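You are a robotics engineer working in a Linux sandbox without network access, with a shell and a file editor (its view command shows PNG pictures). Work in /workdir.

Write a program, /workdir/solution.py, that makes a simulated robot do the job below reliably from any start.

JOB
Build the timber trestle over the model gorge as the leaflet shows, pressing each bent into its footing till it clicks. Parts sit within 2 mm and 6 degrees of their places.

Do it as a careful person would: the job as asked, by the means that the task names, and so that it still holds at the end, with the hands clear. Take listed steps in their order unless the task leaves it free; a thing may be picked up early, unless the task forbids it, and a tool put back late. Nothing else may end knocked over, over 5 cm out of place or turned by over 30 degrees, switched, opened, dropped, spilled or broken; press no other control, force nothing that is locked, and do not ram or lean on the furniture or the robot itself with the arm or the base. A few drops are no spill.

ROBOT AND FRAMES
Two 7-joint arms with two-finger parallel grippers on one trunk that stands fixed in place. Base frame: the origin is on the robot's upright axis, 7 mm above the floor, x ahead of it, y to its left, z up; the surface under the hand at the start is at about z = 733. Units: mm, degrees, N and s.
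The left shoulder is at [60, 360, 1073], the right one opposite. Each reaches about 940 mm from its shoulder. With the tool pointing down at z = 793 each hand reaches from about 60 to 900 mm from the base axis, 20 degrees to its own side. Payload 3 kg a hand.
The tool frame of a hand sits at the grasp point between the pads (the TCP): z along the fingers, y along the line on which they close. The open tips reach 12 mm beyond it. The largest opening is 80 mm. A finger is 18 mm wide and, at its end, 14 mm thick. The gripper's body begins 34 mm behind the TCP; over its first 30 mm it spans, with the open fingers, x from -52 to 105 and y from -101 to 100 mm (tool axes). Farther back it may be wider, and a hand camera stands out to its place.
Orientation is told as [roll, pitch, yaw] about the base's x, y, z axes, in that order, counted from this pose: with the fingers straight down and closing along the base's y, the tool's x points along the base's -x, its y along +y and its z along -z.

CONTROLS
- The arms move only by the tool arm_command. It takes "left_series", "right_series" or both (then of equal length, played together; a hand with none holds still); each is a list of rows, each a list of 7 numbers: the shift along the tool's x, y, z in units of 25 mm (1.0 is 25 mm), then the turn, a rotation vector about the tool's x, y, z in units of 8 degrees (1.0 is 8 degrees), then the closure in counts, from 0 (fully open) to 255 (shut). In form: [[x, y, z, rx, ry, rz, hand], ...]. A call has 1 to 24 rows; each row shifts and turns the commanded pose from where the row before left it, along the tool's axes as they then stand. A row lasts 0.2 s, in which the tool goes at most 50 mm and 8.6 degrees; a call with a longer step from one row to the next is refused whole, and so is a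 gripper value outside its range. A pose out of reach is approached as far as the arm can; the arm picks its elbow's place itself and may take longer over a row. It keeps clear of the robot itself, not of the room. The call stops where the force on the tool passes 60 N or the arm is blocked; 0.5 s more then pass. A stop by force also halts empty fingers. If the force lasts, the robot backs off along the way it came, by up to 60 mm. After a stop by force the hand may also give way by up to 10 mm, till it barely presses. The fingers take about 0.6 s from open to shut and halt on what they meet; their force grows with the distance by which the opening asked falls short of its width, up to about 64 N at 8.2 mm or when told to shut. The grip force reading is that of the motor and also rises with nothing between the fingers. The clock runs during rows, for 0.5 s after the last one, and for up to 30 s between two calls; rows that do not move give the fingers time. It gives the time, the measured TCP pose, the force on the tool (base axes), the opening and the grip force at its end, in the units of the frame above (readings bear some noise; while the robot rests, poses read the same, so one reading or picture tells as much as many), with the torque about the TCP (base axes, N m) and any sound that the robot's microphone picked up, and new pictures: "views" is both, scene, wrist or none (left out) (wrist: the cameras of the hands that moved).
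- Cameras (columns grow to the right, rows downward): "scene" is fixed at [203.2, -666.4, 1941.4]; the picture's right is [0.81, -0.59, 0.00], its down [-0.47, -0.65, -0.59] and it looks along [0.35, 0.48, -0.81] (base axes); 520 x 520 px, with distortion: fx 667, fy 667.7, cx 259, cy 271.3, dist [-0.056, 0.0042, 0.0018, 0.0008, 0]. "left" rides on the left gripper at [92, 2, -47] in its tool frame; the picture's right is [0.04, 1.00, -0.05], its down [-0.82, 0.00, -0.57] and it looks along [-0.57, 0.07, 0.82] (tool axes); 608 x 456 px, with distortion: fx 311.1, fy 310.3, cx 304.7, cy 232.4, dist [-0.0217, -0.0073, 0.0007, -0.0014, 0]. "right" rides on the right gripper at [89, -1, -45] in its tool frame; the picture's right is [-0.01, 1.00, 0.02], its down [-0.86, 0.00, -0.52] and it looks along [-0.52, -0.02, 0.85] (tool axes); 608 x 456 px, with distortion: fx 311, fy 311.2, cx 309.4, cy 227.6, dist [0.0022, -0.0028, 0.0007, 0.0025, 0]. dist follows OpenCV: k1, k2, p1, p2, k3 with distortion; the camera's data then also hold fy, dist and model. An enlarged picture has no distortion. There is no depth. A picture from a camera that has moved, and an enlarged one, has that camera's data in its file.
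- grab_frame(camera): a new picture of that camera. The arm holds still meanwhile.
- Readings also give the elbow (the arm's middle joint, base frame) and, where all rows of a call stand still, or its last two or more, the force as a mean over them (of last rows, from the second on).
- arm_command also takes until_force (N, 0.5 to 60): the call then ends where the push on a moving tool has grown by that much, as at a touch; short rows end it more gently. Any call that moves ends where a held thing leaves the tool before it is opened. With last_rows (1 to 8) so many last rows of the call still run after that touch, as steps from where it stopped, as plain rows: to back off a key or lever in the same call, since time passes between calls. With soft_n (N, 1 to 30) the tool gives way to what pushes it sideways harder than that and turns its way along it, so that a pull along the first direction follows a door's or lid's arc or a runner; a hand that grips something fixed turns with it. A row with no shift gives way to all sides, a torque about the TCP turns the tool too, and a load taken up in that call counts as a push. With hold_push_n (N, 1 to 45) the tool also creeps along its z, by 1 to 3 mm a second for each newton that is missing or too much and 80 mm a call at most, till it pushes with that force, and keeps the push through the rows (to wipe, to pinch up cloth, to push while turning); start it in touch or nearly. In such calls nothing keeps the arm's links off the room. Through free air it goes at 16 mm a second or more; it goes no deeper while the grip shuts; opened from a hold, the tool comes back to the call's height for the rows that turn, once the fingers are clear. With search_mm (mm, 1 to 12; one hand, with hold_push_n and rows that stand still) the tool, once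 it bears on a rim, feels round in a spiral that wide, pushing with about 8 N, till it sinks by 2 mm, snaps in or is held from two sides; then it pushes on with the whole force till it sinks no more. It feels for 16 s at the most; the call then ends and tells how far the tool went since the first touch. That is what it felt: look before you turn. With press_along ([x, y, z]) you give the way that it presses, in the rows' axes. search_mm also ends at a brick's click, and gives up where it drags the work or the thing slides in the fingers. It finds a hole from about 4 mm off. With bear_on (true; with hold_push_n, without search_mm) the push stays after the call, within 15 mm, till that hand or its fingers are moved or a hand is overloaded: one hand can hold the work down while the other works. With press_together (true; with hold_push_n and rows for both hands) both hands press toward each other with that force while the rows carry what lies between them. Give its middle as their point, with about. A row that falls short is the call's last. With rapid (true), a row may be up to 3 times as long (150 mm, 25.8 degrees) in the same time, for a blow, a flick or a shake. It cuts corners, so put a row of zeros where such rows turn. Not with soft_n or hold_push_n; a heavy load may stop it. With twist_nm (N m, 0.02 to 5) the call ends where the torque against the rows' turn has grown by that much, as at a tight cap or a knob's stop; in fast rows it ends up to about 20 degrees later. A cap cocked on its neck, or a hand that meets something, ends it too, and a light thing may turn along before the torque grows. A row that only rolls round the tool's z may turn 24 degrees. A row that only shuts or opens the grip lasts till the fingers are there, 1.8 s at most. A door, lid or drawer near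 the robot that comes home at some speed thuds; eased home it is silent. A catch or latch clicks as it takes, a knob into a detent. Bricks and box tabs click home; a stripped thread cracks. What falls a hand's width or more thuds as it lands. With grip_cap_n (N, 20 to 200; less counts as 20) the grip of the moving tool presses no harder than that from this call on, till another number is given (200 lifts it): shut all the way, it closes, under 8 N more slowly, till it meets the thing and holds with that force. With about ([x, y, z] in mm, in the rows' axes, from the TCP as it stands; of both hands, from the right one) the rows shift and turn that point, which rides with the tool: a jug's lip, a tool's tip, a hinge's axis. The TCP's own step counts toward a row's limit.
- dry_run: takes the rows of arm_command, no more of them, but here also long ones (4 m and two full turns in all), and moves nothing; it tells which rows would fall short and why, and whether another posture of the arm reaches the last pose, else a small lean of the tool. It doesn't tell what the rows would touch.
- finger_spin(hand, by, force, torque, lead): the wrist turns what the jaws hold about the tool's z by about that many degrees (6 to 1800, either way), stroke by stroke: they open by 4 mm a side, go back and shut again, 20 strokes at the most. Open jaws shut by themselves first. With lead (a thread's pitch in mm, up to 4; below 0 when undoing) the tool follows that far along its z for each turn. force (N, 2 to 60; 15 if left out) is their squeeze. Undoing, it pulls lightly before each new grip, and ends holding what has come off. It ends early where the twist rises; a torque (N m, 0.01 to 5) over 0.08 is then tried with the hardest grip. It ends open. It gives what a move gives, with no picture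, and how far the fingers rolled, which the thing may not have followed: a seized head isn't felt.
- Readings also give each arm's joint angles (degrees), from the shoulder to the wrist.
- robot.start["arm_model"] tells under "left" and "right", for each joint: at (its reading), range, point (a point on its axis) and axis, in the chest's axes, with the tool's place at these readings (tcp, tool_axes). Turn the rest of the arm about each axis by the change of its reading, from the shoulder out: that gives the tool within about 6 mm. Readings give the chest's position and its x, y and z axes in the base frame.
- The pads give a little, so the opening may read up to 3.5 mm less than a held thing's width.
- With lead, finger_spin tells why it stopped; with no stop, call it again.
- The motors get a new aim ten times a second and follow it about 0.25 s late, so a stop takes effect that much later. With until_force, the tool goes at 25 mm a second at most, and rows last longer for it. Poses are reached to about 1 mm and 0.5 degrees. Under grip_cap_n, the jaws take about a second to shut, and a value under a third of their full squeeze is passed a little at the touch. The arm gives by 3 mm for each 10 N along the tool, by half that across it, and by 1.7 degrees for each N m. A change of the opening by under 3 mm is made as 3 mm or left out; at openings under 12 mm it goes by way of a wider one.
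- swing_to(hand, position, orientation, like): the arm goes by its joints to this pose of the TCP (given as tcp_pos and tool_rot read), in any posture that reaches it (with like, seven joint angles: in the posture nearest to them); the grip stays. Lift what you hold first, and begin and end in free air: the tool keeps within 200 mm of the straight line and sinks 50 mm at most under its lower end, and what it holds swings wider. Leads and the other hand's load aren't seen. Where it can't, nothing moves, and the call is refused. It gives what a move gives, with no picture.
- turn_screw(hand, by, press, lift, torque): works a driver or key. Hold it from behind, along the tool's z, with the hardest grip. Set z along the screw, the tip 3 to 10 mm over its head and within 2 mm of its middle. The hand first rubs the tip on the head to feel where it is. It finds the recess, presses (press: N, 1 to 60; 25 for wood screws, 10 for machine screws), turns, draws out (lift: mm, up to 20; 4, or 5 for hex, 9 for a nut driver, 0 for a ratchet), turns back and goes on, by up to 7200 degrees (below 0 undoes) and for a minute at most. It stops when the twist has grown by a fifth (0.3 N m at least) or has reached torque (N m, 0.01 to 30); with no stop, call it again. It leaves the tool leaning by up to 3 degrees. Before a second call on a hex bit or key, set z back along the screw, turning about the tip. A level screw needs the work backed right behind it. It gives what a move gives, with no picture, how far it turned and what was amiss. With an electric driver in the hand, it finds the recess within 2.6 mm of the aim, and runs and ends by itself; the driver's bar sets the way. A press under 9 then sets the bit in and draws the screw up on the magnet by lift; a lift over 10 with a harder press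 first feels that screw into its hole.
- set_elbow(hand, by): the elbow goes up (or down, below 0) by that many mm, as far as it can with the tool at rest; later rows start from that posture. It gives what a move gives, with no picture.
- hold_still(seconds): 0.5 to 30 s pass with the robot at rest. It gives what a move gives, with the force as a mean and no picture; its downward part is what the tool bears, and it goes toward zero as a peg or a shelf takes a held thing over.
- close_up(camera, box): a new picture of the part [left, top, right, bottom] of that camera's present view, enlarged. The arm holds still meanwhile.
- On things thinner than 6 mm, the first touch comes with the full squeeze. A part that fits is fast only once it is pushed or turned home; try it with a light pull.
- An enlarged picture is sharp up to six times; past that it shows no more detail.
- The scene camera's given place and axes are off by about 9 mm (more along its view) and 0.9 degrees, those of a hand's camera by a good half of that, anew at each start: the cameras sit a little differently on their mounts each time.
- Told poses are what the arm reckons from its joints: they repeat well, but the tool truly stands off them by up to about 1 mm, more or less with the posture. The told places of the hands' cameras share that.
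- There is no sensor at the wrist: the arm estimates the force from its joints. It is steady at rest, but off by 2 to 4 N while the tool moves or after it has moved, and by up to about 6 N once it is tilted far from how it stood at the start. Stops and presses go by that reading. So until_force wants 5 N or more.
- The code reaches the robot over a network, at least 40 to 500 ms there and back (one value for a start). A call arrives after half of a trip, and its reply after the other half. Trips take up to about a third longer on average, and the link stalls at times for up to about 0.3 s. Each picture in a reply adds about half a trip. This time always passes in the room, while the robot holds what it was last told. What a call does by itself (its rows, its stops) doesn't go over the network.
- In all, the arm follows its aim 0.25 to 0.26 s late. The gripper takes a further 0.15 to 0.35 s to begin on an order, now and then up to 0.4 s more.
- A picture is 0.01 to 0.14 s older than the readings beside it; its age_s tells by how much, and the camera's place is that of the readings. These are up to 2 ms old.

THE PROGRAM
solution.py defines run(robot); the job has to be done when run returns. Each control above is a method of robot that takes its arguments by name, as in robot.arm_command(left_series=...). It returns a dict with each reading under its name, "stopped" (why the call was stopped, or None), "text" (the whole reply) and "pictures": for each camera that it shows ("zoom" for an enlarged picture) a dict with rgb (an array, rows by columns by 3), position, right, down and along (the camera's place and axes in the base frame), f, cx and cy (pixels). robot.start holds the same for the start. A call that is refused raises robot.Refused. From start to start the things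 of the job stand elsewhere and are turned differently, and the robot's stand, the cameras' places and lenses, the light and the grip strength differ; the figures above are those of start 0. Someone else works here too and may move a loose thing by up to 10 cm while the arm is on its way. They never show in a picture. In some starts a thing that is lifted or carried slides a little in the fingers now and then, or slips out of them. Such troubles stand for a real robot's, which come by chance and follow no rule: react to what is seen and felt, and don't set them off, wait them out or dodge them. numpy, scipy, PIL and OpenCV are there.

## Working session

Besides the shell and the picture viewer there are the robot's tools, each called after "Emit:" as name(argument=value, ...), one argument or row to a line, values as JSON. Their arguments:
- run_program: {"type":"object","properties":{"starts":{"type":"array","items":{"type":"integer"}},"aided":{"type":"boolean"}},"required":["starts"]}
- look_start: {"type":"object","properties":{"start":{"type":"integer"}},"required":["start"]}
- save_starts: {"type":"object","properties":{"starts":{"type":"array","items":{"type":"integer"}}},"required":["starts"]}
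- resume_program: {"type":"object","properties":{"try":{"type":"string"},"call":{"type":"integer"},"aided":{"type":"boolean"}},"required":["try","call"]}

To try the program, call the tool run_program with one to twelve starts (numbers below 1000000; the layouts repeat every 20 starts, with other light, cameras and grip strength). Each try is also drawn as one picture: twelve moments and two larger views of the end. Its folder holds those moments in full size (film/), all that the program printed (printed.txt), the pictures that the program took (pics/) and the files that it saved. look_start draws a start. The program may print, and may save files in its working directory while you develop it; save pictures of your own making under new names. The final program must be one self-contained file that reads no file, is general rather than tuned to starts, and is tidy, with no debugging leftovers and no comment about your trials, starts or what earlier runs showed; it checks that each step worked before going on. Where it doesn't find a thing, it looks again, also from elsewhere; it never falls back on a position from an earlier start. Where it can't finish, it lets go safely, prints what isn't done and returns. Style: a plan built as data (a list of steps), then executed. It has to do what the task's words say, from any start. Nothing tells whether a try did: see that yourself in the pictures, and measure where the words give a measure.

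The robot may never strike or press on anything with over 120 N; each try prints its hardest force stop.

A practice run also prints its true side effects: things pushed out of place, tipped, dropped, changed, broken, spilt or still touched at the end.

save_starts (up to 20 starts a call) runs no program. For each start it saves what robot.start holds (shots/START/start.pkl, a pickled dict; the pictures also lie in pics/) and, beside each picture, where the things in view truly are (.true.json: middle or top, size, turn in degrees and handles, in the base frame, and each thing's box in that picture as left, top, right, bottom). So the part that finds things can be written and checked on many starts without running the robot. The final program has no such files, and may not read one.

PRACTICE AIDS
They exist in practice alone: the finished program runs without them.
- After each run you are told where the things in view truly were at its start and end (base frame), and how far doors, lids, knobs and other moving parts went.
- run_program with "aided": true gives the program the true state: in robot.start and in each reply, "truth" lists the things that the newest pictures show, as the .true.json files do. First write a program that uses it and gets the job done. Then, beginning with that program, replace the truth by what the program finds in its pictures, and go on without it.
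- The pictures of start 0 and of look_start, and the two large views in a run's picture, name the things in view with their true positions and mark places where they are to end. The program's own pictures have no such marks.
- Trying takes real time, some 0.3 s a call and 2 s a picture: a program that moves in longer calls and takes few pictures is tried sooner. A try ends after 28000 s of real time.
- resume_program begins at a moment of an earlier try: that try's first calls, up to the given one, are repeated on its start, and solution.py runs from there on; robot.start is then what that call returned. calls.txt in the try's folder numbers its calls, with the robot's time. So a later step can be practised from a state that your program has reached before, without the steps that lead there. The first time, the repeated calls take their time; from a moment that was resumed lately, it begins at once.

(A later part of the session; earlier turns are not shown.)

View /tmp/m.png

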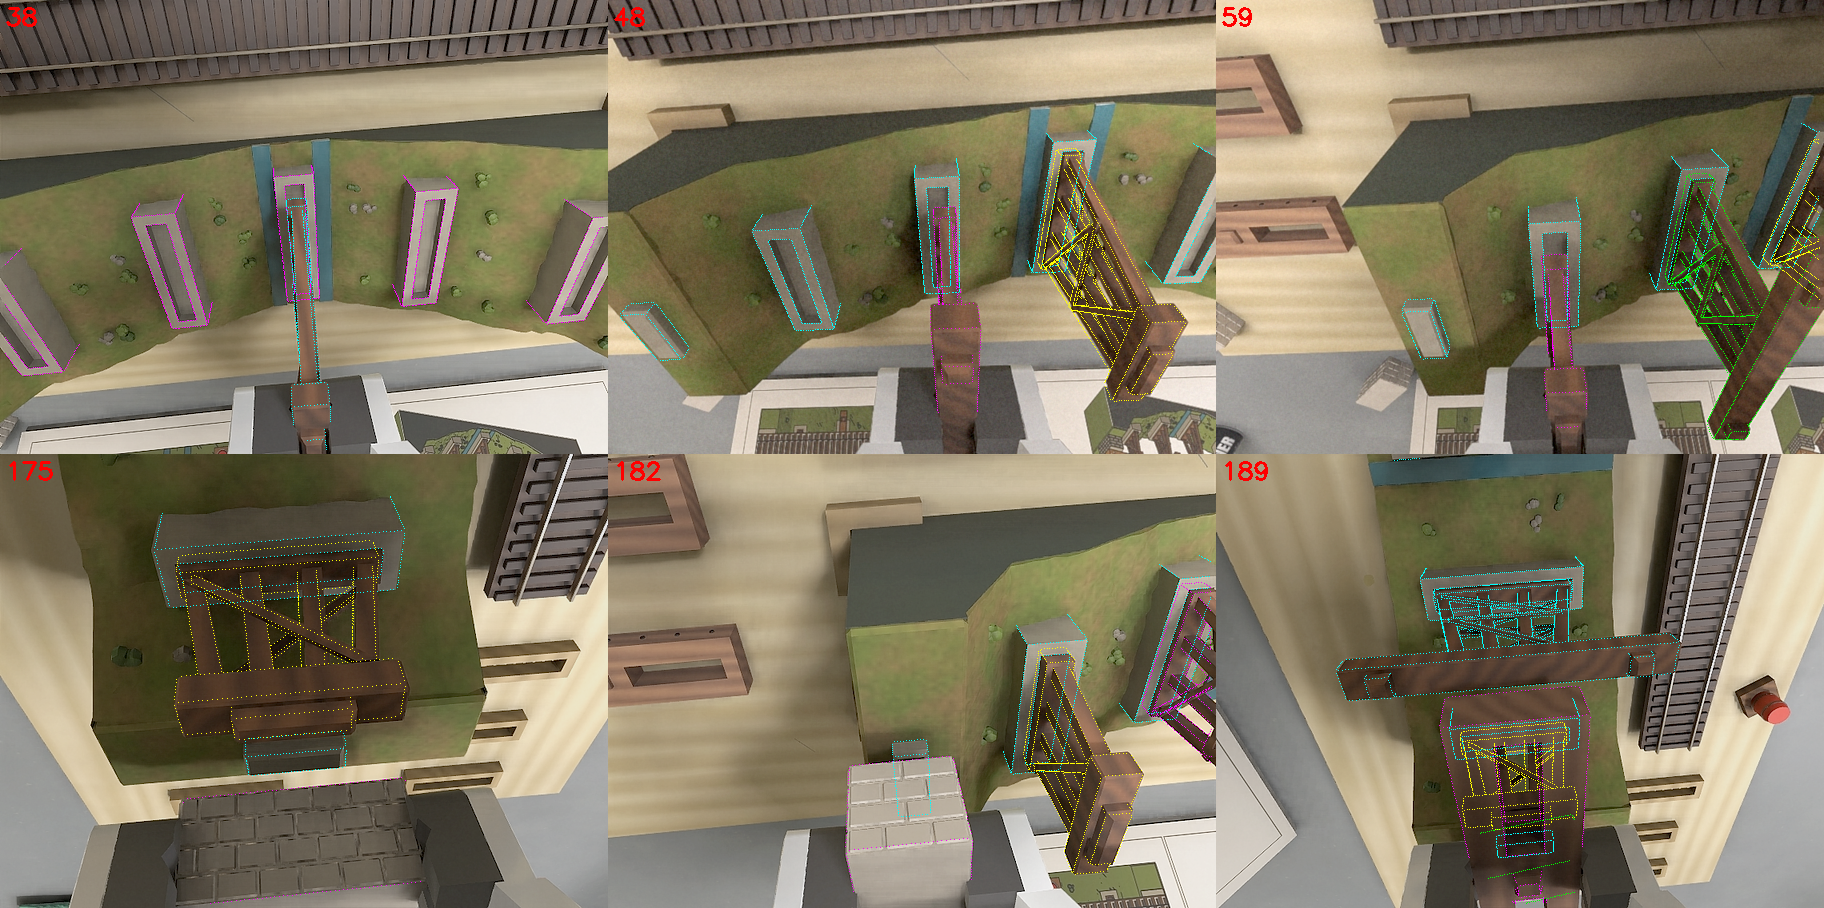

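```bash
cd /workdir && wc -l src/*.py dev/*.py && cat src/10_geom.py src/20_kit.py
```

```text
   166 src/10_geom.py
   148 src/20_kit.py
   313 src/30_vision.py
   168 src/40_arm.py
   192 src/50_site.py
   110 src/60_grasp.py
   430 src/70_build.py
    26 dev/e1.py
    26 dev/e2.py
    28 dev/e3.py
    25 dev/e4.py
    26 dev/e5.py
    22 dev/e6.py
    19 dev/lay.py
    25 dev/mg.py
    34 dev/mp.py
    11 dev/ov.py
    43 dev/rec.py
    10 dev/t1.py
    21 dev/t10.py
    14 dev/t2.py
    21 dev/t3.py
    22 dev/t4.py
     2 dev/t5.py
     2 dev/t6.py
    16 dev/t7.py
    35 dev/t8.py
    16 dev/t9.py
    80 dev/tools.py
    51 dev/xlib.py
  2102 total
import itertools
from dataclasses import dataclass
from functools import lru_cache

import cv2
import numpy as np
from scipy.optimize import least_squares
from scipy.spatial.transform import Rotation


# ---------------------------------------------------------------- poses (4 x 4, mm and degrees)

def pose(at=(0, 0, 0), turn=None):
    T = np.eye(4)
    T[:3, 3] = at
    if turn is not None:
        T[:3, :3] = turn
    return T


def spin(vector):
    return cv2.Rodrigues(np.radians(np.asarray(vector, float)))[0]


def spin_of(R):
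    return Rotation.from_matrix(R[:3, :3]).as_rotvec(degrees=True)


def shift(x=0.0, y=0.0, z=0.0):
    return pose((x, y, z))


def turned(x=0.0, y=0.0, z=0.0):
    return pose(turn=spin((x, y, z)))


def inverse(T):
    return pose(-T[:3, :3].T @ T[:3, 3], T[:3, :3].T)


def apply(T, points):
    return np.asarray(points, float) @ T[:3, :3].T + T[:3, 3]


def nudged(T, by):
    """T shifted by by[:3] and turned about its own origin by by[3:6], both in the parent's axes."""
    return pose(T[:3, 3] + by[:3], spin(by[3:6]) @ T[:3, :3])


def gap(A, B):
    """Distance and angle between two poses."""
    return np.linalg.norm(A[:3, 3] - B[:3, 3]), np.linalg.norm(spin_of(A[:3, :3].T @ B[:3, :3]))


def between(A, B, share):
    return nudged(A, share * np.r_[B[:3, 3] - A[:3, 3], spin_of(B[:3, :3] @ A[:3, :3].T)])


def unit(v):
    v = np.asarray(v, float)
    return v / np.maximum(np.linalg.norm(v, axis=-1, keepdims=True), 1e-9)


def heading(T):
    return np.degrees(np.arctan2(T[1, 0], T[0, 0]))


def lean(T):
    """Angle between a pose's z axis and the upright."""
    return np.degrees(np.arccos(np.clip(T[2, 2], -1, 1)))


# ---------------------------------------------------------------- solids

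def ring(x, y, z, at=(0, 0)):
    return np.array([(at[0] + a * x / 2, at[1] + b * y / 2, z) for a, b in ((-1, -1), (1, -1), (1, 1), (-1, 1))])


def block(x, y, low, high, at=(0, 0), taper=0.0):
    """A solid is a lower and an upper ring of corners. This one is x by y at its foot."""
    return np.array([ring(x, y, low, at), ring(x - 2 * taper, y - 2 * taper, high, at)])


def drum(lower, upper, low, high, sides=16):
    a = np.arange(sides) * 2 * np.pi / sides
    return np.array([np.c_[r * np.cos(a), r * np.sin(a), np.full(sides, z)] for r, z in ((lower, low), (upper, high))])


def faces(solid):
    """Outward planes (normal, offset) of a solid: its sides, then its foot and its top."""
    low, high = solid
    normals = unit(np.r_[np.cross(np.roll(low, -1, 0) - low, high - low),
                         [np.cross(low[1] - low[0], low[2] - low[1]), np.cross(high[1] - high[0], high[2] - high[1])]])
    points = np.r_[low, low[:1], high[:1]]
    normals *= np.sign(((points - solid.mean((0, 1))) * normals).sum(1))[:, None]
    return np.c_[normals, -(normals * points).sum(1)]


def skin(solids, pitch):
    """Points all over the surfaces of solids."""
    points = []
    for low, high in solids:
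        n = len(low)
        quads = [(low[i], low[(i + 1) % n], high[i], high[(i + 1) % n]) for i in range(n)]
        for a, b, c, d in quads + [end[[0, n // 4, 3 * n // 4, n // 2]] for end in (low, high)]:
            across, up = (int(np.linalg.norm(p - a) / pitch) + 2 for p in (b, c))
            points.append(np.linspace(np.linspace(a, b, across), np.linspace(c, d, across), up).reshape(-1, 3))
    return np.unique(np.concatenate(points).round(2), axis=0)


class Shape:
    """A union of convex solids, with points along the edges of the first `drawn` of them."""

    def __init__(self, solids, drawn=None, step=1.0):
        self.solids = solids
        planes = [faces(s) for s in solids]
        self.planes = np.concatenate(planes)
        self.firsts = np.cumsum([0] + [len(p) for p in planes[:-1]])
        self.corners = np.concatenate([s.reshape(-1, 3) for s in solids])
        self.low, self.high = self.corners.min(0), self.corners.max(0)
        self.middle = (self.low + self.high) / 2
        self.radius = np.linalg.norm(self.corners - self.middle, axis=1).max()
        if drawn != 0:
            self._sample_edges(planes[:drawn], step)

    def _sample_edges(self, planes, step):
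        rows, first = [], 0
        for plane in planes:
            n = len(plane) - 2
            for i in range(n):
                j = (i + 1) % n
                for a, b, other, smooth in ((i, j, n, 0), (n + i, n + j, n + 1, 0), (j, n + j, j, n > 4)):
                    count = max(1, int(np.linalg.norm(self.corners[first + a] - self.corners[first + b]) / step))
                    rows += [(first + a, first + b, (k + 1) / (count + 1), smooth, *plane[i, :3], *plane[other, :3])
                             for k in range(count)]
            first += 2 * n
        rows = np.array(rows)
        a, b = self.corners[rows[:, 0].astype(int)], self.corners[rows[:, 1].astype(int)]
        points, one, two = a + rows[:, 2:3] * (b - a), rows[:, 4:7], rows[:, 7:10]
        keep = np.all([self.distance(points + 0.04 * p - 0.02 * q) > 0.004 for p, q in ((one, two), (two, one))], 0)
        self.samples = rows[keep, :3]
        self.lengths = np.linalg.norm(b - a, axis=1)[keep]
        self.points, self.along, self.smooth = points[keep], unit(b - a)[keep], rows[keep, 3] > 0
        self.sides = np.array([one[keep], two[keep]])

    def distance(self, points):
        """A lower bound of the distance to the shape; negative inside it."""
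        return np.maximum.reduceat(points @ self.planes[:, :3].T + self.planes[:, 3], self.firsts, 1).min(1)

    def hides(self, eye, points, grow=-0.03):
        """Which of the points cannot be seen from the eye."""
        start = self.planes[:, :3] @ eye + self.planes[:, 3] - grow
        rate = (points - eye) @ self.planes[:, :3].T
        cut = -start / np.where(np.abs(rate) < 1e-9, 1e-9, rate)
        enter = np.maximum.reduceat(np.where(rate < -1e-9, cut, 0), self.firsts, 1)
        leave = np.minimum.reduceat(np.where(rate < -1e-9, 1, np.minimum(cut, 1)), self.firsts, 1)
        return (enter < leave).any(1)

    def edges_seen(self, eye, among=slice(None)):
        """Indices of the edge points that show from the eye."""
        index = np.arange(len(self.points))[among]
        front = (self.sides[:, index] * unit(eye - self.points[index])).sum(2) > 0
        index = index[np.where(self.smooth[index], front[0] ^ front[1], front[0] | front[1])]
        return index[~self.hides(eye, self.points[index])]


# ---------------------------------------------------------------- the kit
# Sizes are those of the kit's drawing; one scale, measured on the gorge, applies to all of them.
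# The gorge's frame lies under its middle on the board: x across it away from the robot, y along it.
# Every part's frame lies under its middle, and is parallel to the gorge's once the part is built in.

FOOTINGS = ((0, 56.5, 16.5), (50, 48.5, 30.5), (-50, 48.5, 30.5), (100, 40.5, 50.5), (-100, 40.5, 50.5))
TERRAIN = ((0, 8), (18, 8), (62, 22), (88, 36), (112, 42), (127, 65.9), (150, 65.9))
HOLDERS = (((-83, 196), 56.5), ((-83, 241), 40.5), ((-83, 286), 40.5), ((30, 241), 48.5), ((30, 286), 48.5))
GRASS = np.array([(x, side * y, z) for x in (-32, 32) for side in (-1, 1)
                  for y, z in ((30, 12), (75, 29), (118, 50), (140, 66))])
RIMS = np.array([(x, y + side * 5.7, top) for y, _, top in FOOTINGS for side in (-1, 1) for x in (-15, 0, 15)])
BOARD_THICKNESS = 14.0
USUAL_SCALE = 0.955


def walls(x, y, wall_x, wall_y, low, high, at=(0, 0)):
    """Four walls round an opening of x by y."""
    return [solid for side in (-1, 1) for solid in (
        block(x + 2 * wall_x, wall_y, low, high, (at[0], at[1] + side * (y + wall_y) / 2)),
        block(wall_x, y, low, high, (at[0] + side * (x + wall_x) / 2, at[1])))]


def slab(outline, near, far):
    """A solid from four (x, z) corners, drawn out along y."""
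    return np.array([[(x, y, z) for x, z in outline] for y in (near, far)], float)


def terrain_solids():
    return [slab([(side * a, 0), (side * b, 0), (side * b, zb), (side * a, za)], -42, 42)[..., [1, 0, 2]]
            for side in (-1, 1) for (a, za), (b, zb) in itertools.pairwise(TERRAIN)]


def footing_solids():
    return ([solid for y, length, top in FOOTINGS for solid in walls(length, 7.5, 3.85, 3.85, 1, top, (0, y))]
            + [block(22, 8, 66, 70.4, (0, y)) for y in (-139, 139)])


@lru_cache(None)
def gorge_shape(scale):
    """The gorge, with the edges of its footings and end pegs."""
    floors = [block(length, 7.5, 1, top - 4.5, (0, y)) for y, length, top in FOOTINGS]
    drawn = footing_solids()
    return Shape([scale * solid for solid in drawn + terrain_solids() + floors], len(drawn), 0.7)


def fixture_solids():
    """The board, the gorge's corner brackets and the bents' holders."""
    return ([block(260, 640, -BOARD_THICKNESS, 0, (-22, 0))]
            + [block(29, 29, 0, 8, (x, y)) for x in (-35, 35) for y in (-144, 144)]
            + [solid for at, length in HOLDERS for solid in walls(length, 7.5, 3.85, 3.85, 0, 5.8, at)])


# The leaflet's frame lies at the middle of its lower edge. On the sheet, x runs up and y to the left.
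SHEET = turned(y=-60)
PLAN_VIEW = SHEET @ shift(43.6, -95.6)
PLAN_SCALE = 175 / 300
SHEET_FOOT = 4.3


def leaflet_shape(scale):
    """The sheet and, on it, the drawing of the trestle from above."""
    return Shape([scale * apply(SHEET, block(286.4, 400, -0.3, 0, (143.2, 0))),
                  scale * apply(PLAN_VIEW, PLAN_SCALE * block(84, 300, 0, 0.2))], step=3)


def bent_solids(sill, height, cap):
    foot, under = sill / 2 - 3, height - 5
    solids = [block(sill, 7, 0, 6), block(cap, 8, under, height)]
    solids += [np.array([ring(3.8, 3.8, 6, (k * foot, 0)), ring(3.8, 3.8, under, (k * 12, 0))])
               for k in (-1, -1 / 3, 1 / 3, 1)]
    pegs = [(5.2, -29), (5.2, 29)] if cap > sill else [(17.5, 0)]
    solids += [block(length, 5.2, height, height + 2.6, (x, 0)) for length, x in pegs]
    storeys = np.linspace((foot, 7), (12, under - 1), 3 if height > 50 else 2)
    braces = [[(-a, za - 1.3), (b, zb - 1.3), (b, zb + 1.3), (-a, za + 1.3)]
              for (a, za), (b, zb) in [*itertools.pairwise(storeys), *zip(storeys[1:-1], storeys[1:-1])]]
    return solids + [slab(brace, 1.9, 2.8) * (side, side, 1) for brace in braces for side in (-1, 1)]


@dataclass
class Grip:
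    """Two opposite faces of a part: the point between them, the axis across them and their distance."""
    point: np.ndarray
    axis: np.ndarray
    width: float
    cost: float = 0.0


class Kind:
    """One sort of part. rests: turns that lay it on its other faces; core: points that show its colour."""

    def __init__(self, name, count, scale, solids, hull, grips, rests, core, colour, symmetry=2, raised=0.0, sketch=None):
        self.name, self.count, self.colour, self.raised = name, count, colour, scale * raised
        self.shape = Shape([scale * s for s in solids], step=0.7)
        self.sketch = Shape([scale * s for s in sketch or solids])
        self.hull = Shape([scale * s for s in hull], drawn=0)
        self.skin = skin(self.hull.solids, 5)
        self.core = scale * np.array(core, float)
        self.grips = [Grip(scale * np.array(p, float), unit(a), scale * w, c) for p, a, w, c in grips]
        self.twins = [turned(z=360 * k / symmetry) for k in range(symmetry)]
        self.rests = [self.grounded(turned(*turn)) for turn in [(0, 0, 0), *rests]]

    def grounded(self, turn):
        """The pose with that turn in which the part's middle is over the origin and its lowest point at z = 0."""
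        x, y, _ = apply(turn, self.shape.middle)
        return shift(-x, -y, -apply(turn, self.shape.corners)[:, 2].min()) @ turn


def make_kinds(scale):
    X, Y, Z = np.eye(3)
    kinds = []
    for name, count, sill, height, cap in (
            ("tall bent", 1, 56, 72, 34), ("medium bent", 2, 48, 58, 76), ("short bent", 2, 40, 38, 34)):
        solids = bent_solids(sill, height, cap)
        kinds.append(Kind(
            name, count, scale, solids,
            hull=[np.array([ring(sill + 2, 7, 0), ring(29, 7, height)]), block(cap, 8, height - 5, height + 3)],
            grips=[*[((x, 0, height - 2.5), Y, 8, abs(x) / 2) for x in (0, -7, 7)],
                   ((0, 0, height - 2.5), X, cap, 15), ((0, 0, 3), X, sill, 20)],
            rests=[(90, 0, 0)], sketch=solids[:6], colour="dark timber",
            core=[*[k * s[0].mean(0) + (1 - k) * s[1].mean(0) for s in solids[2:6] for k in (0.25, 0.75)],
                  *[(k * (length - 6), 0, z) for length, z in ((sill, 3), (cap, height - 2)) for k in (-0.5, -0.3, 0.3, 0.5)]]))
    kinds.append(Kind(
        "abutment", 2, scale, [*walls(22.6, 8.6, 9.95, 5.95, 0, 5), block(42.5, 20.5, 5, 17.9)],
        hull=[block(42.5, 20.5, 0, 18)],
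        grips=[((0, 0, 10), Y, 20, 0), ((0, 0, 10), X, 42, 1), ((0, 0, 9), Z, 18, 2)],
        rests=[(90, 0, 0), (180, 0, 0), (0, 90, 0)], sketch=[block(42.5, 20.5, 0, 18)], colour="stone",
        core=[(x, y, z) for x in (-16, 16) for y in (-5, 5) for z in (5, 13)]))
    kinds.append(Kind(
        "stringer", 3, scale, [*walls(8.8, 88, 8.6, 5.4, 0, 9), block(8.8, 20, 0, 9), block(7, 7, 9, 11.9, taper=0.9)],
        hull=[block(26, 99, 0, 9), block(7, 7, 9, 12)],
        grips=[*[((0, y, 7), X, 26, abs(y) / 3) for y in (0, -25, 25)], ((0, 25, 4.5), Z, 9, 10)],
        rests=[(0, 90, 0), (90, 0, 0), (176.5, 0, 0)], colour="light timber",
        core=[(x, y, 6) for x in (-8.5, 8.5) for y in (-42, -21, 0, 21, 42)]))
    kinds.append(Kind(
        "track", 1, scale,
        [block(33, 299, 0, 4), block(1.1, 299, 6.2, 8.2, (-8.8, 0)), block(1.1, 299, 6.2, 8.2, (8.8, 0)),
         *[block(31, 3.6, 4, 6.2, (0, y)) for y in np.arange(46) * 6.5 - 146.25]],
        hull=[block(33, 299, 0, 8.3)], grips=[((0, y, 4), X, 33, abs(y) / 3) for y in (0, -22, 22)],
        rests=[(0, 180, 0)], raised=8, sketch=[block(32, 299, 0, 6)], colour="sleepers",
        core=[(x, side * y, 5) for side in (-1, 1) for x in (-4, 4) for y in (40, 110, 140, 146)]))
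    kinds.append(Kind(
        "platform", 2, scale, [block(18, 18, 0, 5), drum(5.4, 6.3, 5, 8.3), drum(6.3, 6.3, 8.3, 15), drum(6.3, 5.5, 15, 19)],
        hull=[block(18, 18, 0, 5), drum(6.3, 6.3, 5, 19, 8)],
        grips=[((0, 0, 13), axis, 12.4, cost) for axis, cost in ((X, 0), (Y, 0), (X + Y, 2), (X - Y, 2))],
        rests=[(104, 0, 0), (180, 0, 0)], colour="red", core=[(0, 0, 12), (0, 0, 15), (0, 0, 17)], symmetry=4))
    return {kind.name: kind for kind in kinds}
```

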